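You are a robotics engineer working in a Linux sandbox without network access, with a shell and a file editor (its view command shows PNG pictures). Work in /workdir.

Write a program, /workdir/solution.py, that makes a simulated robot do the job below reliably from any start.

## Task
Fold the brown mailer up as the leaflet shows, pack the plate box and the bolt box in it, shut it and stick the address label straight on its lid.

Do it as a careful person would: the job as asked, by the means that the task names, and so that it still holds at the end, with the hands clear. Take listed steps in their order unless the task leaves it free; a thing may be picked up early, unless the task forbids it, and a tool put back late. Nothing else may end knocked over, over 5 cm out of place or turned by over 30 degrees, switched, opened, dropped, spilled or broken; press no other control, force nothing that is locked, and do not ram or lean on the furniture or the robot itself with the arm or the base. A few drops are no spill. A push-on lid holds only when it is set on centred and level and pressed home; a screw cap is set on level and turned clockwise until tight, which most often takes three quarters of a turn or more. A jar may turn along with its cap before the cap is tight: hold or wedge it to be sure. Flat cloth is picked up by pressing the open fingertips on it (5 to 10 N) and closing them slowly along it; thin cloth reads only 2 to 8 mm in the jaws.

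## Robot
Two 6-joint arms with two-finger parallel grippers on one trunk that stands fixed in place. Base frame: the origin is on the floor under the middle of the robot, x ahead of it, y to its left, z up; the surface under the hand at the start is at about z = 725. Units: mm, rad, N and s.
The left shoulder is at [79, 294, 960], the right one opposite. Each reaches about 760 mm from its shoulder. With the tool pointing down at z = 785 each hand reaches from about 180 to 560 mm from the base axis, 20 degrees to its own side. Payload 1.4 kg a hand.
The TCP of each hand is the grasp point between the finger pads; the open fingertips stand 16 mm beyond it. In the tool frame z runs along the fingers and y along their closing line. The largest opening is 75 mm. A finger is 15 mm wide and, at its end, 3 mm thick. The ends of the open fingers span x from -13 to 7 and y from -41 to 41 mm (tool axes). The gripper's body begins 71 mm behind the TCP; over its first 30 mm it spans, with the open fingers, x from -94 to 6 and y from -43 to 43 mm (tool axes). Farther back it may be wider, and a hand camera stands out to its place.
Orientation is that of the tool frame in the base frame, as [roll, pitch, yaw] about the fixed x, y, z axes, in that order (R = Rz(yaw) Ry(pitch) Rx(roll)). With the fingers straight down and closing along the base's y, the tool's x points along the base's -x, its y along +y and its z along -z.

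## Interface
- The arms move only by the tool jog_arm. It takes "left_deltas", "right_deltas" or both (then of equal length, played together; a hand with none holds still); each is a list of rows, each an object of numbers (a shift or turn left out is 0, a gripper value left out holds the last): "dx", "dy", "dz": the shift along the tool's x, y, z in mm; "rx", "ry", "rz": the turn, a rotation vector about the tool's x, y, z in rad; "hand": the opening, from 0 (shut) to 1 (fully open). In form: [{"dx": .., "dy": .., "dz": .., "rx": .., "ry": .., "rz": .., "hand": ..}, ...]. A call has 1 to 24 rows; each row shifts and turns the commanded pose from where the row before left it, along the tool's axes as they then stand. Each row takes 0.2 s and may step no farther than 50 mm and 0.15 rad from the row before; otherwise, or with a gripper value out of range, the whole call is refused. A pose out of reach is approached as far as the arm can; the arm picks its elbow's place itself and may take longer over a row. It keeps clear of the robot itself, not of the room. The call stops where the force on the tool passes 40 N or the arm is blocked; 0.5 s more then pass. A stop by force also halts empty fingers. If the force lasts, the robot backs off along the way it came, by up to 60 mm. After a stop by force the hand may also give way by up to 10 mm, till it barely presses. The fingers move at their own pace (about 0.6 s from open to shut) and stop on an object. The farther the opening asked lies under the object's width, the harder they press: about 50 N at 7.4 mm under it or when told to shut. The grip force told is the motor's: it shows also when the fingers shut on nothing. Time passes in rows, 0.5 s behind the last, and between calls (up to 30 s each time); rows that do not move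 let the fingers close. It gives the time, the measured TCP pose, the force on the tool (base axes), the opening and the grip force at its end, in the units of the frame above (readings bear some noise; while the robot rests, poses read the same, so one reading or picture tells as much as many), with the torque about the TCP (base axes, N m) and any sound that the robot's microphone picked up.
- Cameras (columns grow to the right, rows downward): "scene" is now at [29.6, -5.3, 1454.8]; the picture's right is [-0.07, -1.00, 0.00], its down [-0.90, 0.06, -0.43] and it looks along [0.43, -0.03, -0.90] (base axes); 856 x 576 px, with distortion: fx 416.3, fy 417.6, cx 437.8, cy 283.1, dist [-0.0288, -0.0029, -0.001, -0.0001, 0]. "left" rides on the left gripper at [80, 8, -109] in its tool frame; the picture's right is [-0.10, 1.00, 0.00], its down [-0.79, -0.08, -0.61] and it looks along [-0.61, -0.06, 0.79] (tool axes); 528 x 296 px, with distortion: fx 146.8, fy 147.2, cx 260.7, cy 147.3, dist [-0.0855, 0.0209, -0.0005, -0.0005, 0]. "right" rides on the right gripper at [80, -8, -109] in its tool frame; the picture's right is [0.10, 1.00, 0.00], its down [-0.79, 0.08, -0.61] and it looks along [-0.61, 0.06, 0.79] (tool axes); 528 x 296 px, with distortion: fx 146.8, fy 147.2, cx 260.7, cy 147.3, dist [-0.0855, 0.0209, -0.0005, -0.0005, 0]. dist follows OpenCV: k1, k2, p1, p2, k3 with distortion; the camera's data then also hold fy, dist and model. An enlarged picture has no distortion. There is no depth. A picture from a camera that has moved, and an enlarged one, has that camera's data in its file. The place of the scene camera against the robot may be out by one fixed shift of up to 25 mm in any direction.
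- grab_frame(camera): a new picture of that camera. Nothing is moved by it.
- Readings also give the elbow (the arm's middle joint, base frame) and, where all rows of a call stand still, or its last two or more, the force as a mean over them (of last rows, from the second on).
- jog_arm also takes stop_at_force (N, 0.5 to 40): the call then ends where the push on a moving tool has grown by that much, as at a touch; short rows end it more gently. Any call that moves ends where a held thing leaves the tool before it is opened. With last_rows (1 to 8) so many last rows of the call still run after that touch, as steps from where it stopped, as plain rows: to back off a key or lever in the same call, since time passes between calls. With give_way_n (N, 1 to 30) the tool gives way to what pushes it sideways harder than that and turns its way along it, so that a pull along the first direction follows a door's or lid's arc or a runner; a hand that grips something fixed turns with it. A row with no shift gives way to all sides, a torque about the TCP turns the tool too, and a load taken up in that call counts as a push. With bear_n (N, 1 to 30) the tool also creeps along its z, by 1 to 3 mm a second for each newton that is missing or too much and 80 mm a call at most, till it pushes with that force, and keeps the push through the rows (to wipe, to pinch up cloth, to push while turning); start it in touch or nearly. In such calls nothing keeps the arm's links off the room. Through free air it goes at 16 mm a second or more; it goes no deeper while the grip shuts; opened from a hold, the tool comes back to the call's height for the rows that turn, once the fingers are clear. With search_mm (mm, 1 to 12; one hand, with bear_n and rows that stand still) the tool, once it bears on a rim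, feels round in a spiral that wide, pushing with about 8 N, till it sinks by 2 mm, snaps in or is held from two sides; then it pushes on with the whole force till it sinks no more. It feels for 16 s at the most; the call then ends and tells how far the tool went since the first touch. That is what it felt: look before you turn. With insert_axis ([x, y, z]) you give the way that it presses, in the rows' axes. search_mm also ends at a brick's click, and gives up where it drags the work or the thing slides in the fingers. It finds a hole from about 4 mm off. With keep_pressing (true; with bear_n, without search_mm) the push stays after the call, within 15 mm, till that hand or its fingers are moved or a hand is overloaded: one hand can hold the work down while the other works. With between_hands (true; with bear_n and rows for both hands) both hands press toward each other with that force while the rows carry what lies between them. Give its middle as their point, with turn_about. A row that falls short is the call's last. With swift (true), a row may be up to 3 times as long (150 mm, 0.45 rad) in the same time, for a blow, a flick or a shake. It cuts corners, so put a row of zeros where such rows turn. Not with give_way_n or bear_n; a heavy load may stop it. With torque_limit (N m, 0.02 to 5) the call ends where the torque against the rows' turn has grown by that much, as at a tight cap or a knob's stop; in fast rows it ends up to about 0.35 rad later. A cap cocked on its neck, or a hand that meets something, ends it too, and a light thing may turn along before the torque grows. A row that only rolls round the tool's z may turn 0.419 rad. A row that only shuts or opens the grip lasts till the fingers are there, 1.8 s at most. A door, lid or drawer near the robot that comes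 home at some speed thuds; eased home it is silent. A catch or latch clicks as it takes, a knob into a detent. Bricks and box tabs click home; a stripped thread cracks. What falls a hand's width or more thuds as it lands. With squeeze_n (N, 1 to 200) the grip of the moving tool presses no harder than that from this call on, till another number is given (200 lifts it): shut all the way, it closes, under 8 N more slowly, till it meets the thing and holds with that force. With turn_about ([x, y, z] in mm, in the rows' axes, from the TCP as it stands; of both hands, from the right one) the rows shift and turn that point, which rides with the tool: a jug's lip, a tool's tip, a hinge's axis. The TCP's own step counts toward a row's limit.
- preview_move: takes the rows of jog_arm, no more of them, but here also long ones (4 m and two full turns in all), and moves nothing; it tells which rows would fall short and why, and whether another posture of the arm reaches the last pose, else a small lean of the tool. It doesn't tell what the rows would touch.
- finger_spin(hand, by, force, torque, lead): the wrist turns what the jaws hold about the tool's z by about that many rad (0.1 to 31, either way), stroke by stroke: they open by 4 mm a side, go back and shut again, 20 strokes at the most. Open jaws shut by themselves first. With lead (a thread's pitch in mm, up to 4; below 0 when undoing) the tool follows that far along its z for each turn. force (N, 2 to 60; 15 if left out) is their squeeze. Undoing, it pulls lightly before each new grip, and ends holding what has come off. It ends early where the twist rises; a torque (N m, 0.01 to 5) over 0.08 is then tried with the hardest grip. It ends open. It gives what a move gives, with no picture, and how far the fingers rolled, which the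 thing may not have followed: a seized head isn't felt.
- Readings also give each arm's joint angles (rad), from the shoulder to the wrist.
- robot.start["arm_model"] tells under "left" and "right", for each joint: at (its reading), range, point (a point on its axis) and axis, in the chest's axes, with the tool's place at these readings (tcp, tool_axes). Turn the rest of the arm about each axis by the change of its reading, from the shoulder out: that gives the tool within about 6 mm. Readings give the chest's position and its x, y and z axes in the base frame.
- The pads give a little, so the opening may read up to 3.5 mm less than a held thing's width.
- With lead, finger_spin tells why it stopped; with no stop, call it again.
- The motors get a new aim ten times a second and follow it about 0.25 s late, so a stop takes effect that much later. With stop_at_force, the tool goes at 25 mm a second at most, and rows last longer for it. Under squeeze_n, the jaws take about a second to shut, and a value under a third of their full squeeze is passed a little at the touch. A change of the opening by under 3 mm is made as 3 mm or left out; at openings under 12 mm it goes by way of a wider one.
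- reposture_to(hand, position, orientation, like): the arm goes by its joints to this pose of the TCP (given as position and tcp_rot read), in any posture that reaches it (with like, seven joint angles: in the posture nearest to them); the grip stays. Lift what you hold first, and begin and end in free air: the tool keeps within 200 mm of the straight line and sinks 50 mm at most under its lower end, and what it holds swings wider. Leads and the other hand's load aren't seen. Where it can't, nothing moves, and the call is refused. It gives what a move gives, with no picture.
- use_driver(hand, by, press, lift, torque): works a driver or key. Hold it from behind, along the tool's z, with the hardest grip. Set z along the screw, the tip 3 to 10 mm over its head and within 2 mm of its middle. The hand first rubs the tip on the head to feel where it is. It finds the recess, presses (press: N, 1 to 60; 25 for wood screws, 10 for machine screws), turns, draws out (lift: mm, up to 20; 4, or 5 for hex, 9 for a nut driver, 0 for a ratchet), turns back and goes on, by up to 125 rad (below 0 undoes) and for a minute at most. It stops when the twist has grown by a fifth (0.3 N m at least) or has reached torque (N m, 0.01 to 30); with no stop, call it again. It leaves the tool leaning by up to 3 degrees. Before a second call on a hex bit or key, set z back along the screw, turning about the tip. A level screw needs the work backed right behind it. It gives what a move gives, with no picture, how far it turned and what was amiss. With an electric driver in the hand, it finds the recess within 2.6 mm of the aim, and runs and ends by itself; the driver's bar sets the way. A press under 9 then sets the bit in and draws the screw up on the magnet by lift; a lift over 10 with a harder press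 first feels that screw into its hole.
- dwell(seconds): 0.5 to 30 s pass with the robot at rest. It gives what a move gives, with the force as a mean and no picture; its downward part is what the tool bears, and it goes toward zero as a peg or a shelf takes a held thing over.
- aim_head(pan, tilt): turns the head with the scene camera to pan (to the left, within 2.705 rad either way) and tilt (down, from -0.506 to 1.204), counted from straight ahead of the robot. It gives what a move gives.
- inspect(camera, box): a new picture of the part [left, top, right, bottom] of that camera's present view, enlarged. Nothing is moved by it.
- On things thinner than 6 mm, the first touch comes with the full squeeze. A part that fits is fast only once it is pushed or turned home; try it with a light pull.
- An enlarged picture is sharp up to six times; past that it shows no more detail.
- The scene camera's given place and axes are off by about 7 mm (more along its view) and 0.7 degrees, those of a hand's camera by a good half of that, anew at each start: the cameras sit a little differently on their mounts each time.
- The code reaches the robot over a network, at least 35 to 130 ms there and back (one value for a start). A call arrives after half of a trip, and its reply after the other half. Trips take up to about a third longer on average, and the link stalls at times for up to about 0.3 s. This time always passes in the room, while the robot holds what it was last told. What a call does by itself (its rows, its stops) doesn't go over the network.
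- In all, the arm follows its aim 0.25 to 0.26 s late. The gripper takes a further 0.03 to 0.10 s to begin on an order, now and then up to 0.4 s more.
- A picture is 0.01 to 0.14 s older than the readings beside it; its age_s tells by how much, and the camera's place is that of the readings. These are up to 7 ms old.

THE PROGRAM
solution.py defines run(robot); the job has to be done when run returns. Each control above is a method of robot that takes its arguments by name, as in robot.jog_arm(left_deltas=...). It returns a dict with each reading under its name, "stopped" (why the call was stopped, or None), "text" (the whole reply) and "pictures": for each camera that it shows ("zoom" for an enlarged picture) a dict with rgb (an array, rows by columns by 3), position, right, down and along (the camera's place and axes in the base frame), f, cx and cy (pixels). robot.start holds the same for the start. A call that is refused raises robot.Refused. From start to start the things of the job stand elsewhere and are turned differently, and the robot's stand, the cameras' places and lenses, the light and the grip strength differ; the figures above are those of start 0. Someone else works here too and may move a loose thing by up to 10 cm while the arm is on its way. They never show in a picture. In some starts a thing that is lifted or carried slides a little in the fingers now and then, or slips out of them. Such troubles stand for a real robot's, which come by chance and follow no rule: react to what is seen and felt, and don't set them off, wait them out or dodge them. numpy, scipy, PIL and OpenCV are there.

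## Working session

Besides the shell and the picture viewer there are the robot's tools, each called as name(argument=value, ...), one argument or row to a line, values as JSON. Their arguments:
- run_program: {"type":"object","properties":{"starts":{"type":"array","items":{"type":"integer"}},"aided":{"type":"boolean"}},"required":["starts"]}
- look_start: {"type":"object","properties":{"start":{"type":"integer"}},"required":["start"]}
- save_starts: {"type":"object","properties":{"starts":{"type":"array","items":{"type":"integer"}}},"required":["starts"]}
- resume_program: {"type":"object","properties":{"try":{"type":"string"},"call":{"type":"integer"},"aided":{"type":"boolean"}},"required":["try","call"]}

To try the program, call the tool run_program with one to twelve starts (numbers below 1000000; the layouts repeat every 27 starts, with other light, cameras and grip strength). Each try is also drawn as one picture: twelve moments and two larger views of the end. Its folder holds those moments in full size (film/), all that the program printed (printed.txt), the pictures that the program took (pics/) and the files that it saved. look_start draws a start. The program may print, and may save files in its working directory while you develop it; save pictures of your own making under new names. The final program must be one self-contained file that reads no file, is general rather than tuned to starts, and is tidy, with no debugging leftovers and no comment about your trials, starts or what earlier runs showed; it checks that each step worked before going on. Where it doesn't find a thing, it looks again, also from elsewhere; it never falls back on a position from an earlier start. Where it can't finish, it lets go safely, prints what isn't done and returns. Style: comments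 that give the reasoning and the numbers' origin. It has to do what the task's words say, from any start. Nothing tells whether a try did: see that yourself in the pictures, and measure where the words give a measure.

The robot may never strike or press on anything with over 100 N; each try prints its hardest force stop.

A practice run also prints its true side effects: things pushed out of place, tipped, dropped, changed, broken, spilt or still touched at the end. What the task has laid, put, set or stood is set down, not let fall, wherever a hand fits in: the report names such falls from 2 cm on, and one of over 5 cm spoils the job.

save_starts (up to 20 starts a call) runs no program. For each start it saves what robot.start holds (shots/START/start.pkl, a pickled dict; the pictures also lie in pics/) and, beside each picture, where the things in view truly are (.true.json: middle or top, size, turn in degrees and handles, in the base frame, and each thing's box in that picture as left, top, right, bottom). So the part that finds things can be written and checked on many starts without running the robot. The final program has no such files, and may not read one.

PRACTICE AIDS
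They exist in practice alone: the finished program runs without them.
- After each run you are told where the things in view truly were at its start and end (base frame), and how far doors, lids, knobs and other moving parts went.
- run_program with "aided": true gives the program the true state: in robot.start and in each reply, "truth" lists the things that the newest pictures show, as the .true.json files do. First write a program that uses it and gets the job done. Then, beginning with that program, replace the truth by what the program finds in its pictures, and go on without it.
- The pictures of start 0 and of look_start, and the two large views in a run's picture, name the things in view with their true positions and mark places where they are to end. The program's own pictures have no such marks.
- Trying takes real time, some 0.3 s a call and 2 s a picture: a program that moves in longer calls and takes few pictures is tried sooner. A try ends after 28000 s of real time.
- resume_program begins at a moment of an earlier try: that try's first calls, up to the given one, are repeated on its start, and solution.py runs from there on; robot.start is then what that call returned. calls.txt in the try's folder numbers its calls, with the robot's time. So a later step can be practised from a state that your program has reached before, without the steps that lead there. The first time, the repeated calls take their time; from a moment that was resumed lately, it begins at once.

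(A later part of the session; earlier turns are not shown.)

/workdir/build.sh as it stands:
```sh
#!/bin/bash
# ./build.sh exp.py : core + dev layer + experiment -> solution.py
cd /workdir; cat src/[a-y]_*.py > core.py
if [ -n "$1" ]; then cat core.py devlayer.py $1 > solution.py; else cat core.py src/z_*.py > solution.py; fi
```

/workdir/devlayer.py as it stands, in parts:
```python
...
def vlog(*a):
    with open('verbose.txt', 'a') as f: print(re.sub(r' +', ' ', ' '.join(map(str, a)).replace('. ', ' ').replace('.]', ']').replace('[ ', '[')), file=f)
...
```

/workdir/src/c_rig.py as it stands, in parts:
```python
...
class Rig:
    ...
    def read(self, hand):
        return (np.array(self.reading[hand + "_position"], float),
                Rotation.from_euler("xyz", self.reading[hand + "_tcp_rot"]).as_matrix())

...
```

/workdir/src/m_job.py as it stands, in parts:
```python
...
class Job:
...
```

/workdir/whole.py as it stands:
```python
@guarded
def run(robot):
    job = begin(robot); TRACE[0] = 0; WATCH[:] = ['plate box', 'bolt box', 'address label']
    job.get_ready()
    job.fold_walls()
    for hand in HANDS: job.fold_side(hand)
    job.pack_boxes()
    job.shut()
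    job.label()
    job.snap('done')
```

```bash
cd /workdir; cat runs/114_start0/printed.txt | tail -30; cat runs/114_start0/log.txt | tail; cat devlayer.py
```

```text
   travel left attempt 0 lack 0 need 20
CRASH AttributeError("'NoneType' object has no attribute 'R'") run:2664 get_ready:2377 park:1444 travel:1471 go:2526
END real 3s cpu 1s sim 3s calls 2

# ================= development layer =================
import os, sys, json, pickle, time
sys.path.insert(0, '/workdir')
import dev
from dev import log
np.set_printoptions(precision=0, suppress=True, linewidth=200)
Job.dry = 'DRY' in os.environ
TRUTH = {}
SHORT = {'front wall': 'front', 'back wall': 'back', 'outer wall': 'outer', 'wall top': 'top', 'inner wall': 'inner', 'lid wing': 'wing', 'tuck flap': 'tuck'}
def pname(n):
    n = n.replace('brown mailer ', '')
    for a, b in SHORT.items(): n = n.replace(a, b)
    return n
def sname(n): return pname(n).replace('left ', 'L').replace('right ', 'R').replace('front ear', 'fe').replace('back ear', 'be')
class Counted:
    def __init__(s, robot): s._r = robot; s.n = 0; s.start = robot.start; s.Refused = robot.Refused; s.take(robot.start)
    def take(s, r):
        for t in r.get('truth') or []: TRUTH[t['name']] = t
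        if r.get('truth'): LAST[0] = r['truth']
        if 'zoom' in (r.get('pictures') or {}): PICS[0] = r['pictures']['zoom']
    def __getattr__(s, k):
        f = getattr(s._r, k)
        def g(*a, **kw):
            r = f(*a, **kw); s.n += 1; s.take(r); return r
        return g
VERB = [0]; SEEN = {}
def vlog(*a):
    with open('verbose.txt', 'a') as f: print(re.sub(r' +', ' ', ' '.join(map(str, a)).replace('. ', ' ').replace('.]', ']').replace('[ ', '[')), file=f)
def log(*a): dev.log(*a); vlog(*a)
def moved():
    out = [f"{sname(n)}={t['now']:.0f}" for n, t in sorted(TRUTH.items()) if 'now' in t and abs(t['now'] - SEEN.get(n, 0)) > 1.5 and not SEEN.update({n: t['now']})]
    t = TRUTH.get('brown mailer')
    if t:
        v = np.r_[t['centre'], 2 * t['yaw']]
        if np.abs(v - SEEN.get('m', 0)).max() > 2.5: SEEN['m'] = v; out.append(f"M{np.array(t['centre'])}{t['yaw']:.0f}")
    return '| ' + ' '.join(out) if out else ''
_jog = Rig.jog
def jog(s, **kw):
    _jog(s, **kw); r = s.reading
    extra = [l for l in r['text'].split('\n') if l and not l.startswith(('left_', 'right_', 'chest', 'time', 'head', 'left joints', 'right joints'))]
    extra = [e for e in extra if not e.startswith('stops so far')]
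    if extra: log(f"{r['time_s']:.0f}s", *[e[:200] for e in extra])
Rig.jog = jog
_go = Rig.go
def go(s, paths, **kw):
    ln = sys._getframe(1); ln = ln.f_back if ln.f_code.co_name in ('play', 'touch', 'press') else ln
    where = f"{ln.f_code.co_name}:{ln.f_lineno}"
    if Job.dry:
        for h, path in paths.items():
            path = path if isinstance(path, list) else [path]
            m = s.margin(h, *stack(path)).min()
            cm = [s.arms[h].command(a) for a in path]
            mc = s.margin(h, np.array([c[0] for c in cm]), np.array([c[1] for c in cm])).min()
            g = min(gap(arm_balls(s.arms[h], *c, a.opening or 0), arm_balls(s.arms[OTHER[h]], *s.commanded[OTHER[h]], s.opening(OTHER[h]))) for a, c in zip(path, cm)) if h == list(paths)[0] else 99
            if min(m, mc) < 0.08 or g < 15: log('WARN', where, h, f'margin {m:.2f} cmd {mc:.2f} gap {g:.0f}')
    if Job.dry and JOB.mailer is not None and ln.f_code.co_name != 'travel':
        for h, path in paths.items():
            if h == JOB.holding: continue
            path = path if isinstance(path, list) else [path]
            for a in path:
                c, r = s.balls(h, a, a.opening if a.opening is not None else s.opening(h)); far = np.linalg.norm(c - a.point, axis=1) > 50
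                for n, cloud in JOB.things.items():
                    d = (cKDTree(cloud).query(c)[0] - r).min()
                    if d < 10: log('NEAR', where, h, n, f'{d:.0f}', JOB.mailer.local(a.point))
                for n in PANELS:
                    d = (cKDTree(JOB.mailer(card_points(JOB.angles, [n]))).query(c[far])[0] - r[far]).min()
                    if d < 6: log('NEAR', where, h, n, f'{d:.0f}', JOB.mailer.local(a.point))
    _go(s, paths, **kw)
    if not Job.dry:
        vlog(f"{s.reading['time_s']:.0f}s {where}", *[f"{h[0]} e{JOB.mailer.R.T @ (s.tip(h, s.aims[h].at) - s.aims[h].point)} F{JOB.mailer.R.T @ s.force(h)} w{s.opening(h):.0f}/{s.reading[h + '_gripper_force']:.0f}" + (f" lag{s.commanded[h][0] - s.read(h)[0]}{np.degrees(rotvec(s.commanded[h][1] @ s.read(h)[1].T))} q{np.degrees(s.reading[h + '_joint angles'])}" if VERB[0] > 1 else '') for h in HANDS if h in paths or h == JOB.holding], moved())
Rig.go = go
def note(s, *t): log('  ', *t)
Job.note = note
STRIP = []; DEC = [0]; ONLY = ['']
def addstrip(rgb, tag):
    im = cv2.resize(np.ascontiguousarray(rgb[:, :, ::-1]), (480, 323), interpolation=cv2.INTER_AREA)
    im = (255 * (im / 255.) ** 0.7).astype('uint8'); cv2.putText(im, f'{len(STRIP)} {tag}', (5, 22), 0, 0.7, (0, 255, 255), 2); STRIP.append(im)
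    k = (len(STRIP) - 1) // 12 * 12; L = STRIP[k:]; L = L + [im * 0] * (-len(L) % 4)
    cv2.imwrite(f'strip{k // 12}.jpg', np.vstack([np.hstack(L[i:i + 4]) for i in range(0, len(L), 4)]))
def snap(s, tag='', at=(0, 0, 50), half=120, cam='scene', box=None):
    if s.dry: return
    if cam == 'scene':
        if not hasattr(s, '_scene'): s._scene = s.robot.grab_frame(camera='scene')['pictures']['scene']
        u, v = dev.project(s._scene, s.mailer(*at))[0]; hv = half * 576 / 856
        u = np.clip(u, half, 856 - half); v = np.clip(v, hv, 575 - hv); box = [u - half, v - hv, u + half, v + hv]
    r = s.robot.inspect(camera=cam, box=[int(b) for b in box]) if box is not None else s.robot.grab_frame(camera=cam)
    addstrip(r['pictures']['zoom' if box is not None else cam]['rgb'], tag); tr = r.get('truth') or []
    log(f"SNAP {len(STRIP) - 1} {s.rig.reading['time_s']:.0f}s {tag}:", *sorted(f"{sname(t['name'])}={t['now']:.{DEC[0]}f}" for t in tr if 'now' in t and abs(t['now']) > 1.5 and re.search(ONLY[0], t['name'])),
        *[f"| {t['centre']} yaw {t['yaw']:.0f} tilt {t['tilt']}" for t in tr if t['name'] == 'brown mailer'],
        *[f"| {t['name'][:5]} {Frame(TRUTH['brown mailer']['centre'], TRUTH['brown mailer']['yaw']).local(t['centre'])} {wrap(2 * (t['yaw'] - TRUTH['brown mailer']['yaw'])) / 2:.1f} t{t.get('tilt')}" for t in tr if t['name'] in WATCH])
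WATCH = []
Job.snap = snap
def block(centre, yaw, size):
    g = np.meshgrid(*[np.linspace(-a / 2, a / 2, int(a / 12) + 2) for a in size])
    return Frame(centre, yaw)(np.stack(g, -1).reshape(-1, 3))
def true_look(s, fresh=True):
    if s.dry and s.mailer is not None: return
    if fresh and not s.dry: s.robot.grab_frame(camera='scene')
    t = TRUTH['brown mailer']; s.mailer = Frame([*t['centre'][:2], 725.], t['yaw'])
    for k in ('plate box', 'bolt box'):
        if k in TRUTH: t = TRUTH[k]; s.things[k] = block(t['centre'], t['yaw'], t['size'])
    if 'address label' in TRUTH and 'feeder' not in s.things:
        t = TRUTH['address label']; f = Frame([*t['centre'][:2], 762], t['yaw'])
        s.things['feeder'] = np.vstack([block(f(0, 46, 0), f.yaw, (120, 118, 75)), block(f(0, 0, 38), f.yaw, (90, 75, 1))])
    for n, t in TRUTH.items():
        if 'now' in t: s.angles[pname(n)] = t['now']
def shift(job, hand, spot, goal, n=8):
    a = job.mailer
    job.slide(hand, spot, [Frame(a.origin + (goal.origin - a.origin) * t, a.yaw + wrap(goal.yaw - a.yaw) * t) for t in np.linspace(0, 1, n)[1:]])
def begin(robot, state=None):
    global JOB
    robot = Counted(robot); robot.start = dict(robot.start)
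    if 'arm_model' not in robot.start: robot.start['arm_model'] = pickle.load(open('/workdir/shots/0/start.pkl', 'rb'))['arm_model']
    if 'scene' not in robot.start.get('pictures', {}) or 'left' not in robot.start['pictures']: robot.start['pictures'] = pickle.load(open('/workdir/shots/0/start.pkl', 'rb'))['pictures']
    JOB = job = Job(robot); job.base_calls = 0; job.gauge = None
    if state:
        d = pickle.load(open(state, 'rb'))
        job.rig.commanded = d['cmd']; job.rig.aims = {h: Aim(*a) for h, a in d['aims'].items()}; job.mailer = Frame(*d['mailer']); job.angles = d['angles']; job.things = d['things']; job.blocks = {k: Block(*v) for k, v in d.get('blocks', {}).items()}; job.base_calls = d['n']; job.holding = d.get('holding'); job.edge = d.get('edge', 0); job.packed = d.get('packed', set()); job.peels = []
        for h, e in d.get('errors', {}).items(): job.rig.arms[h].errors = e
        job.scene_error = d.get('scene_error', job.scene_error); job.scene = d.get('scene', job.scene); job.rig.mounts = d.get('mounts', job.rig.mounts); job.gauge = d.get('gauge')
        for k, v in d['truth'].items(): TRUTH.setdefault(k, v)
        if Job.dry: robot._r.set(d['cmd'], d['open'])
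    return job
def mark(job, name, quiet=False):
    n = job.base_calls + job.robot.n
    pickle.dump(dict(cmd=job.rig.commanded, aims={h: (a.point, a.R, a.opening, a.force, a.at) for h, a in job.rig.aims.items()}, mailer=(job.mailer.origin, job.mailer.yaw),
                     angles=job.angles, things=job.things, blocks={k: (b.centre, b.R, b.size) for k, b in job.blocks.items()}, n=n, holding=job.holding, edge=job.edge, packed=job.packed, errors={h: job.rig.arms[h].errors for h in HANDS}, scene_error=job.scene_error, scene=job.scene, mounts=job.rig.mounts, gauge=job.gauge, truth=TRUTH, open={h: job.rig.opening(h) for h in HANDS}), open(f'{name}.pkl', 'wb'))
    open('marks.txt', 'a').write(f'{name} {n}\n')
def overlay(job, view, card, tag=''):
    im = np.ascontiguousarray(view.rgb.astype('uint8')); k = 960 / im.shape[1]; im = cv2.resize(im, None, fx=k, fy=k, interpolation=cv2.INTER_CUBIC)
    keep, points, pixels, normals, on = card.rim(view)
    for p, o in zip(pixels, on): cv2.circle(im, tuple(np.round(((p + .5) * k - .5) * 8).astype(int)), 12, (0, 0, 255) if o else (255, 0, 0), -1, cv2.LINE_AA, 3)
    addstrip(im, tag)
LOOKS = [0]
def shown(job, view, card, doubts):
    T = {pname(t['name']): t['now'] for t in LAST[0] if 'now' in t}
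    if SHOW[0] > 1 or (SHOW[0] and doubts): overlay(job, view, card, job.what)
    log('      true/seen', *[f"{sname(n)}={T[n]:.0f}/{card.angles[n]:.0f}{'!' if abs(T[n] - card.angles[n]) > 9 else ''}" for n in sorted(T) if abs(T[n] - job.told.get(n, 0)) > 2.5 or abs(T[n] - card.angles[n]) > 9],
        *[f"| err {card.frame.origin[:2] - t['centre'][:2]} {wrap(card.frame.yaw - t['yaw']):.1f}" for t in LAST[0] if t['name'] == 'brown mailer'])
    job.told = {**job.told, **T}; LOOKS[0] += 1
    pickle.dump(dict(png=cv2.imencode('.png', PICS[0]['rgb'])[1], pic={k: v for k, v in PICS[0].items() if k != 'rgb'}, balls=view.balls, error=job.scene_error, mailer=(job.mailer.origin, job.mailer.yaw),
                     prior=job.angles, doubts=doubts, truth=T, what=job.what, place=[(t['centre'], t['yaw']) for t in LAST[0] if t['name'] == 'brown mailer']), open(f'look{LOOKS[0]:02d}.pkl', 'wb'))
Job.told = {}; Job.what = ''; PICS = [None]
def begun(job, what, count):
    job.what = re.sub('^the | is not| does not', '', what)[:22]
    log(f"== {job.rig.reading['time_s']:.0f}s {job.what}{' RETRY' * bool(count)}")
    if not count and not job.dry: mark(job, re.sub(' ', '_', job.what), quiet=True)
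Job.begun = begun
SHOW = [1]; LAST = [[]]
Job.shown = shown
_look = Job.look
Job.look = lambda s, *a, **k: 1.0 if s.dry else _look(s, *a, **k)
def true_things(job):
    m, a = job.mailer, dict(job.angles); job.mailer = None; true_look(job, False)
    if m is not None: job.mailer, job.angles = m, a
def tr(job, tag, hand='left', cam=True):
    r = job.rig.reading
    tag = f"{tag} w{r[hand + '_gripper_width']:.0f} F{job.mailer.R.T @ job.rig.force(hand)}"
    if cam: job.snap(tag, cam=hand, box=[170, 90, 360, 218])
    else: job.snap(tag)

TRACE = [1]
Job.trace = lambda job, tag, hand: tr(job, tag, hand, TRACE[0] == 2) if TRACE[0] else None
if Job.dry:
    _pose = Rig.pose
    Rig.pose = lambda s, h: (s.aims[h].tcp, s.aims[h].R) if hasattr(s, 'aims') else _pose(s, h)
def home(job): job.park()
def guarded(f):
    def run(robot):
        if Job.dry: return f(robot)
        t0 = time.time()
        try: f(robot)
        except Exception as e:
            import traceback
            log('CRASH', repr(e)[:200], *[f'{t.name}:{t.lineno}' for t in traceback.extract_tb(e.__traceback__)][1:])
            try: JOB.snap('crash')
            except Exception: pass
        log(f'END real {time.time() - t0:.0f}s cpu {time.process_time():.0f}s sim {JOB.rig.reading["time_s"]:.0f}s calls {JOB.robot.n}')
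    return run

def seen_block(job, view, block):
    if not SHOW[0] or job.dry: return
    im = np.ascontiguousarray(view.rgb.astype('uint8')); k = 960 / im.shape[1]; im = cv2.resize(im, None, fx=k, fy=k, interpolation=cv2.INTER_CUBIC)
    for p in block.rim(view)[1]: cv2.circle(im, tuple(np.round(((p + .5) * k - .5) * 8).astype(int)), 12, (255, 0, 0), -1, cv2.LINE_AA, 3)
    addstrip(im, 'block')
Job.seen_block = seen_block
if Job.dry:
    fit_block = lambda view, name, block, *a: (block, 1.0, 1.0)
    def dry_sight(job, names):
        for n in names:
            t = TRUTH['address label' if n == 'label' else n]
            if n not in job.blocks: job.remember(n, Block(t['centre'], yawed(t['yaw']), SIZES[n]))
            if n == 'label' and n not in job.things: job.remember(n, Block(job.mailer(LABEL_SPOT), job.mailer.R, SIZES[n]))
        return []
    Job.sight = dry_sight
    def dry_find(job):
        t = TRUTH['brown mailer']; job.mailer = Frame([*t['centre'][:2], 725.], t['yaw'])
    Job.find_mailer = dry_find
    Job.calibrate = lambda job, seed: True
    _edge = locate_edge
    def locate_leaflet(view, z):
        e = _edge(view, z); f = TRUTH['address label']['centre']; y1 = np.clip(f[1] + 250, -150, 50)
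        P = np.array([(e + 440, y, z + h) for y in np.arange(y1 - 420, y1, 10) for h in (0, 40, 80)] + [(x, y1, z + h) for x in np.arange(e + 440, 900, 10) for h in (0, 40, 80)])
        return P[cKDTree(JOB.mailer(card_points({}))).query(P)[0] > 25]
```

```bash
cd /workdir; python3 - <<'EOF'
s=open('devlayer.py').read()
s=s.replace("""    if not Job.dry:
        vlog(f"{s.reading['time_s']:.0f}s {where}\"""","""    if not Job.dry and JOB.mailer is not None:
        vlog(f"{s.reading['time_s']:.0f}s {where}\"""")
open('devlayer.py','w').write(s)
EOF
grep -n "JOB.mailer is not None" devlayer.py; ./build.sh whole.py; cat src/c_rig.py src/m_job.py
```

```text
57:    if Job.dry and JOB.mailer is not None and ln.f_code.co_name != 'travel':
70:    if not Job.dry and JOB.mailer is not None:


# ---------------------------------------------------------------- moving the hands

class Rig:
    """Both arms. The robot takes relative rows only, so the commanded poses are kept here."""

    def __init__(self, robot):
        self.robot, self.reading = robot, robot.start
        chest = np.array(robot.start["chest position"], float)
        self.arms = {h: Arm(robot.start["arm_model"][h], chest) for h in HANDS}
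        self.commanded = {h: self.read(h) for h in HANDS}
        self.mounts = {h: (robot.start["pictures"][h]["position"] - self.read(h)[0]) @ self.read(h)[1] for h in HANDS}
        self.aims = {h: self.here(h) for h in HANDS}
        self.clicks, self.adrift = 0, False

    def read(self, hand):
        return (np.array(self.reading[hand + "_position"], float),
                Rotation.from_euler("xyz", self.reading[hand + "_tcp_rot"]).as_matrix())

    def pose(self, hand):
        return self.arms[hand].true(*self.read(hand))

    def camera_error(self, hand, read, errors=None):
        """The rigid motion (R, t) from where the hand's camera is said to be to where it is."""
        arm = self.arms[hand]
        errors = arm.errors if errors is None else errors
        p, R = arm.true(*read, errors)
        Q = R @ turn(np.radians(errors[12:])) @ read[1].T
        return Q, p + R @ (self.mounts[hand] + errors[9:12]) - Q @ (read[0] + read[1] @ self.mounts[hand])

    def tip(self, hand, at=TIP):
        p, R = self.pose(hand)
        return p + R @ at

    def here(self, hand, at=TIP):
        return Aim(self.tip(hand, at), self.pose(hand)[1], at=at)

    def force(self, hand):
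        """The force on the tool."""
        return np.array(self.reading[hand + "_ft_force"], float)

    def opening(self, hand):
        return self.reading[hand + "_gripper_width"]

    def jog(self, **arguments):
        try:
            self.reading = self.robot.jog_arm(**arguments)
        except self.robot.Refused as reason:
            self.aims = {h: self.here(h) for h in HANDS}
            raise Blocked(reason) from None
        self.clicks += self.reading["text"].count("click")

    def rows(self, goals, step, swing):
        """Cuts the way through `goals` ({hand: (position, attitude, opening)}) into rows.
        Each comes with the commanded poses that it leads to."""
        now, rows = dict(self.commanded), []
        for goal in goals:
            start = dict(now)
            turns = {h: rotvec(start[h][1].T @ goal[h][1]) for h in goal}
            count = int(np.ceil(max(1, *(max(np.linalg.norm(goal[h][0] - start[h][0]) / step,
                                             np.linalg.norm(turns[h]) / swing) - 1e-6 for h in goal))))
            for share in np.arange(1, count + 1) / count:
                row = {}
                for h, (end, _, opening) in goal.items():
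                    p, R = start[h][0] + (end - start[h][0]) * share, start[h][1] @ turn(turns[h] * share)
                    delta = np.r_[now[h][1].T @ (p - now[h][0]), rotvec(now[h][1].T @ R)]
                    row[h] = dict(zip(("dx", "dy", "dz", "rx", "ry", "rz"), map(float, delta)))
                    if opening is not None:
                        row[h]["hand"] = float(np.clip(opening / OPEN, 0, 1))
                    now[h] = p, R
                rows.append((row, dict(now)))
        return rows

    def go(self, paths, step=30.0, swing=0.13, **options):
        """Plays {hand: aim or list of aims} together, `step` mm and `swing` rad a row at the most."""
        paths = {h: path if isinstance(path, list) else [path] for h, path in paths.items()}
        aims = [{h: path[min(i, len(path) - 1)] for h, path in paths.items()} for i in range(max(map(len, paths.values())))]
        rows = self.rows([{h: (*self.arms[h].command(a), a.opening) for h, a in both.items()} for both in aims], step, swing)
        while rows:
            self.jog(**{h + "_deltas": [row[h] for row, _ in rows[:24]] for h in rows[0][0]}, **options)
            stopped, short = self.reading["stopped"], re.search(r"out of reach.*?row (\d+)", self.reading["text"])
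            if not stopped and not short:
                self.commanded, rows = rows[:24][-1][1], rows[24:]
                continue
            # A stop puts the commands of both hands where the hands are. A row that falls short is the
            # call's last, and leaves its command unknown by up to that row's length till `reset` is called.
            self.commanded = {h: self.read(h) for h in HANDS} if stopped else rows[int(short[1]) - 1][1]
            if not stopped or "held thing left" not in stopped:
                self.aims, self.adrift = {h: self.here(h) for h in HANDS}, not stopped
                raise Blocked(stopped or "a pose is out of reach")
            # Card that springs out from between the fingers is no reason to stop.
            rest = rows[int(re.search(r"row (\d+)", stopped)[1]) - 1:]
            rows = self.rows([{h: (*poses[h], OPEN * row[h]["hand"] if "hand" in row.get(h, ()) else None) for h in HANDS}
                              for row, poses in rest], step, swing)
        self.aims.update(aims[-1])

    def reset(self, hand):
        """Gives a hand in free air its present pose as its command."""
        self.commanded[hand], self.aims[hand] = self.read(hand), self.here(hand)
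        try:
            self.reading = self.robot.reposture_to(hand=hand, position=self.reading[hand + "_position"], orientation=self.reading[hand + "_tcp_rot"],
                                                   like=self.reading[hand + "_joint angles"])
        except self.robot.Refused as reason:
            raise Blocked(reason) from None

    def settle(self, hand, aim):
        """Goes to an aim in free air and makes up for sag and friction. Gives a function that does so for
        other aims nearby."""
        shift, spin = np.zeros(3), np.zeros(3)
        mend = lambda a: Aim(a.point + shift, turn(spin) @ a.R, a.opening, a.force, a.at)
        for _ in range(4):
            self.go({hand: mend(aim)}, step=15)
            miss, twist = aim.point - self.tip(hand, aim.at), rotvec(aim.R @ self.pose(hand)[1].T)
            if np.linalg.norm(miss) < 1.2 and np.linalg.norm(twist) < 0.012:
                break
            shift, spin = np.clip(shift + 0.8 * miss, -15, 15), np.clip(spin + 0.8 * twist, -0.08, 0.08)
        return mend

    def wait(self, seconds):
        self.reading = self.robot.dwell(seconds=seconds)

    def touch(self, hand, aim):
        """Lowers the tool point from where it is onto the surface at `aim`; gives the height read there."""
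        self.go({hand: [aim.moved(12 * UP), aim.moved(-2 * UP), aim.moved(-4 * UP, force=-3 * UP)]}, step=7)
        return self.tip(hand, aim.at)[2]

    def press(self, hand, aim, force):
        """Stands the hand on `aim` with a downward force. The arm is stiff that way, so the full force is
        fed forward from the pose read in a light touch, not from the pose aimed at."""
        self.go({hand: [aim.moved(6 * UP), aim, aim.moved(0, force=-9 * UP)]}, step=8)
        self.go({hand: self.here(hand, aim.at).moved(0, aim.opening, -force * UP)}, step=6)

    def balls(self, hand, aim=None, opening=None):
        aim = aim or self.aims[hand]
        return arm_balls(self.arms[hand], aim.tcp, aim.R, self.opening(hand) if opening is None else opening)

    def margin(self, hand, p, R):
        """How far poses are from the arm's limits (rad). The robot refuses poses with any part of the
        hand within 170 mm of the trunk's middle plane; 100 mm from there count as one radian."""
        balls = hand_balls(OPEN)
        ahead = (p[..., None, 0] + R[..., 0, :] @ balls[:, :3].T - balls[:, 3]).min(-1)
        return np.minimum(self.arms[hand].solve(p, R)[1], (ahead - 160) / 100)

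    def glide(self, hand, start, end):
        """Waypoints from one aim to another with all joints turning evenly, which keeps off their limits."""
        arm = self.arms[hand]
        a, b = arm.solve(start.tcp, start.R)[0], arm.solve(end.tcp, end.R)[0]
        poses = [arm.place(q) for q in np.linspace(a, b, int(max(np.abs(b - a).max() / 0.1, np.linalg.norm(end.tcp - start.tcp) / 25)) + 2)[1:-1]]
        return [Aim(p + R @ TIP, R, end.opening) for p, R in poses] + [end]


# ---------------------------------------------------------------- the job

# Where fingertips may stand on the card: x from, to, y from, to.
BASE = (-100, 100, -58, 58)
FLAPS = {"left": (-168, -110, -58, 58), "right": (110, 168, -58, 58)}


def stack(aims):
    return np.array([a.tcp for a in aims]), np.array([a.R for a in aims])


def together(*works):
    return {hand: sum((work.get(hand, []) for work in works), []) for hand in HANDS if any(hand in work for work in works)}


def apart(a, b):
    """How far two frames differ (mm), with a degree as the 2 mm that it makes at the box's corners."""
    return np.linalg.norm(a.origin - b.origin) + 2 * abs(wrap(a.yaw - b.yaw))


def sweep(name, low, high, step=20):
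    return [{name: angle} for angle in np.arange(low, high + 1, step)]


class Job:
    def __init__(self, robot):
        self.robot, self.rig = robot, Rig(robot)
        self.table, self.edge = 725.0, 0.0
        self.mailer, self.angles = None, dict.fromkeys(CREASES, np.float64(0))
        self.blocks, self.things = {}, {}
        self.holding, self.packed, self.peels = None, set(), []
        self.scene, self.scene_error = robot.start["pictures"]["scene"], (np.eye(3), np.zeros(3))

    # ------------------------------------------------------------ looking

    def view(self, camera, points=None, hidden_by=None):
        """A new picture; with `points` an enlarged one of the part that shows them."""
        rig = self.rig
        error = self.scene_error if camera == "scene" else rig.camera_error(camera, rig.read(camera))
        balls = [rig.balls(h, rig.here(h)) for h in HANDS]
        balls = np.vstack([b[0] for b in balls]), np.concatenate([b[1] for b in balls])
        if points is None:
            picture = self.robot.grab_frame(camera=camera)["pictures"][camera]
            self.scene = picture if camera == "scene" else self.scene
        else:
            whole = View(self.scene, balls, error)
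            pixels = whole.project(points)
            low, high = np.maximum(pixels.min(0) - 20, 0), np.minimum(pixels.max(0) + 20, whole.size - 1)
            picture = self.robot.inspect(camera=camera, box=[int(v) for v in (*low, *high)])["pictures"]["zoom"]
        return View(picture, balls, error, hidden_by)

    def search(self, view):
        """Searches the whole view for the mailer. Gives its place and the share of its outline that shows
        there. A shut box looks the same either way round, so it is sought within 60 degrees of its last turn."""
        yaws = range(-180, 180, 4) if self.mailer is None else self.mailer.yaw + np.arange(-60, 61, 4)
        card = Card(locate_card(view, self.angles, self.table, yaws), self.angles)
        card, found, _ = fit_card([view], card, {"place": (15, 4), "camera": (3, 0.3)}, (8, 6, 4, 3, 3))
        self.note(f"search {share(found):.2f} {card.frame.origin} {card.frame.yaw:.0f}")
        return card.frame, share(found)

    def find_mailer(self):
        """Searches with the hands out of the way, and with the head turned otherwise if that is not enough."""
        for pan, tilt in ((0.08, 1.05), (0.08, 0.9), (-0.3, 1.05), (0.45, 1.05)):
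            self.robot.aim_head(pan=pan, tilt=tilt)
            frame, matched = self.search(self.view("scene"))
            if matched > 0.5:
                self.mailer = frame
                return
        raise GiveUp("the mailer is not to be seen")

    def approach(self, hand, aim):
        """Takes the hand to an aim in the mailer's frame. A mailer that no hand holds may be moved meanwhile."""
        self.travel(hand, aim.placed(self.mailer))
        if self.holding or self.dry:
            return
        view = self.view("scene")
        here = share(fit_card([view], Card(self.mailer, self.angles), {"place": (1.5, 0.5)}, (3, 3))[1])
        self.note(f"approach {here:.2f}")
        if here < 0.6:
            frame, there = self.search(view)
            if there > here + 0.15 and apart(frame, self.mailer) > 8:
                self.mailer = frame
                raise Blocked("the mailer has been moved")

    def look(self, *doubts, place=(6, 2)):
        """Measures the mailer anew. Each doubt is a list of shapes that some creases may have by now;
        `place` says how far (mm, degrees) it may have moved. Gives the share of its outline that was found."""
        region = self.mailer(np.vstack([card_points({**self.angles, **shape}) for shapes in ([{}], *doubts) for shape in shapes]))
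        view = self.view("scene", np.vstack([region + 20 * way for way in np.r_[np.eye(3), -np.eye(3)][[0, 1, 3, 4]]]))
        slack = {"place": place, "camera": (0.7, 0.1), **{name: 2.5 for name in CREASES}}
        card, found, _ = fit_card([view], Card(self.mailer, self.angles), slack, (40, 30, 20, 12, 8, 5, 4, 4))
        for shapes in doubts:
            card = likeliest(view, card, shapes)
        if doubts:
            card, found, _ = fit_card([view], card, {**slack, "place": (3, 1)}, (8, 5, 4, 4))
        self.note(f"look share {share(found):.2f} moved {self.mailer.local(card.frame.origin)[:2]} {card.frame.yaw - self.mailer.yaw:.1f}")
        self.shown(view, card, doubts)
        self.mailer, self.angles = card.frame, card.angles
        return share(found)

    def shown(self, view, card, doubts):
        pass

    def viewpoints(self, hand, count, seed):
        """Poses over the blank whose pictures show much of its outline, with the wrist as varied as can be."""
        random, tree, outline = np.random.default_rng(seed), self.obstacles(), self.mailer(card_points({}))
        options = []
        while len(options) < 150:
            R = pointing(random.uniform(-180, 180), random.uniform(0, 55), random.uniform(-180, 180))
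            aim = Aim(self.mailer(random.uniform(-200, 200), random.uniform(-130, 250), random.uniform(60, 140)), R, 0)
            # The hand's camera sits 80 mm out and 109 mm back, and looks 38 degrees across the fingers.
            sight = unit(outline - aim.tcp - R @ vec(80, 0, -109)) @ R
            shown = (np.abs(sight @ vec(0.79, 0, 0.61)) < 0.85 * (sight @ vec(-0.61, 0, 0.79))) & (sight[:, 0] > -0.85)
            if shown.mean() > 0.55 and self.reach(hand, [aim]) > 0.2 and self.clearance(hand, [aim], tree)[0] > 50:
                options.append(aim)
        joints = self.rig.arms[hand].solve(*stack(options))[0]
        chosen = [int(np.argmax([a.point[2] - 200 * a.R[2, 2] for a in options]))]
        while len(chosen) < count:
            chosen.append(np.linalg.norm(joints[:, None] - joints[chosen], axis=2).min(1).argmax())
        return [options[chosen[0]]] + [options[i] for i in sorted(chosen[1:], key=lambda i: joints[i, 5])]

    def calibrate(self, seed):
        """Lets each hand look at the flat blank and touch it. Tells whether the blank lay still meanwhile."""
        calibration, first = Calibration(self.rig, self.mailer), self.mailer
        for hand in HANDS:
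            count = 0
            for aim in self.viewpoints(hand, 8, seed):
                self.travel(hand, aim)
                self.rig.wait(0.5)
                view = self.view(hand)
                _, found, covariance = fit_card([view], Card(self.mailer, {}), {"camera": (15, 5)}, (25, 25, 16, 12, 8, 5, 4, 3, 3))
                if share(found) > 0.65:
                    misses = calibration.add_view(hand, view, covariance[-6:, -6:])
                    self.mailer, count = calibration.frame(), count + 1
            if count < 5:
                return False
            # Pictures leave some doubt how far the camera is behind the fingertips; a touch settles it.
            options = [Aim(p, pointing(0, 0, 180), 0) for p in self.mailer(card_points({}, ("base", "front", "back", "lid")))
                       if abs(self.mailer.local(p)[0]) < 80 and -100 < self.mailer.local(p)[1] < 220]
            spot = max(options, key=lambda a: self.reach(hand, [a])).moved(CARD / 2 * UP)
            self.travel(hand, spot.moved(25 * UP))
            self.rig.touch(hand, spot)
            misses = calibration.add_touch(hand)
            self.mailer = calibration.frame()
            self.let_go(hand)
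            self.park()
        if apart(self.search(self.view("scene"))[0], first) > 5:
            return False
        view = self.view("scene", self.mailer(card_points({})))
        found = fit_card([view], Card(self.mailer, {}), {"camera": (15, 1)}, (40, 30, 16, 12, 8, 5, 4, 3, 3))[1]
        self.scene_error = view.error()
        self.note(f"calibrated misses {misses * 10} scene {share(found):.2f} {view.eye - view.told[0]} {calibration.found * 10}")
        return True

    # ------------------------------------------------------------ getting about

    def obstacles(self, card=True):
        clouds = list(self.things.values()) + ([self.mailer(card_points(self.angles))] if card and self.mailer is not None else [])
        return cKDTree(np.vstack(clouds + [np.zeros(3)]))

    def clearance(self, hand, aims, tree, table=True):
        """For each aim the arm's least distance from things, table, robot and other arm."""
        opening = self.rig.opening(hand) if aims[-1].opening is None else aims[-1].opening
        centres, radii = balls = arm_balls(self.rig.arms[hand], *stack(aims), opening)
        free = np.minimum(tree.query(centres)[0] - 3, centres[..., 2] - self.table + 20 * (not table)) - radii
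        return np.minimum(free.min(-1), gap(balls, self.rig.balls(OTHER[hand])) - 15)

    def reach(self, hand, aims):
        return self.rig.margin(hand, *stack(aims)).min()

    def room(self, hand, aims, names):
        """How much room (mm) aims in the mailer's frame leave to things and to the named panels.
        The distance from the arm's limits counts too, with 100 mm for a radian."""
        arm, aims = self.rig.arms[hand], [a.placed(self.mailer) for a in aims]
        tree = cKDTree(np.vstack([self.mailer(card_points(self.angles, names)), *self.things.values()]))
        commands = map(np.array, zip(*[arm.command(a) for a in aims]))
        balls = [arm_balls(arm, a.tcp, a.R, a.opening) for a in aims]
        free = min((tree.query(centres)[0] - radii).min() for centres, radii in balls)
        return min(free, 100 * self.reach(hand, aims), 100 * self.rig.margin(hand, *commands).min())

    def home(self, hand, aside=400):
        return Aim(vec(300, -SIDE[hand] * aside, self.table + 230), pointing(0, 10, 180), self.rig.aims[hand].opening)

    def park(self):
        """Takes the hands that hold nothing to the sides, where they hide nothing."""
        for hand in HANDS:
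            if hand != self.holding:
                self.travel(hand, self.home(hand))

    def travel(self, hand, goal):
        """Takes a hand that is clear of everything to `goal`. Where something is in the way, three
        waypoints (near the start, halfway, near the goal) are shifted at random till it is passed."""
        rig, random = self.rig, np.random.default_rng(0)
        if np.linalg.norm(goal.point - rig.aims[hand].point) < 1 and np.allclose(goal.R, rig.aims[hand].R):
            return
        tree = self.obstacles()
        start = Aim(rig.aims[hand].point, rig.aims[hand].R, goal.opening, at=rig.aims[hand].at)
        need = min(20, self.clearance(hand, [start, goal], tree).min() - 1)
        margin = min(0.06, self.reach(hand, [start, goal]) - 0.01)
        direct = rig.glide(hand, start, goal)
        anchors = start, direct[(len(direct) - 1) // 2], goal

        def rate(shifts):
            stops = [start] + [a.moved(shift) for a, shift in zip(anchors, shifts) if shift.any()] + [goal]
            path = [a for one, two in zip(stops, stops[1:]) for a in rig.glide(hand, one, two)]
            lack = np.maximum(need - self.clearance(hand, path, tree), 0) + 300 * np.maximum(margin - rig.margin(hand, *stack(path)), 0)
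            return lack.sum() + 3 * lack.max() + 0.01 * np.abs(shifts).sum(), lack.max(), shifts, path
        best = rate(np.zeros((3, 3)))
        for attempt in range(400):
            if best[1] < 0.5 + attempt / 100:
                break
            change = random.normal((0, 0, 0.5), 1, (3, 3)) * random.choice((10, 30, 60)) * (random.random((3, 1)) < 0.6)
            best = min(best, rate(best[2] * (random.random() > 0.1) + change), key=lambda option: option[0])
        self.note(f"travel {hand} attempt {attempt} lack {best[1]:.0f} need {need:.0f}")
        rig.go({hand: best[3]}, step=45, swing=0.145)

    def note(self, *text):
        pass
```

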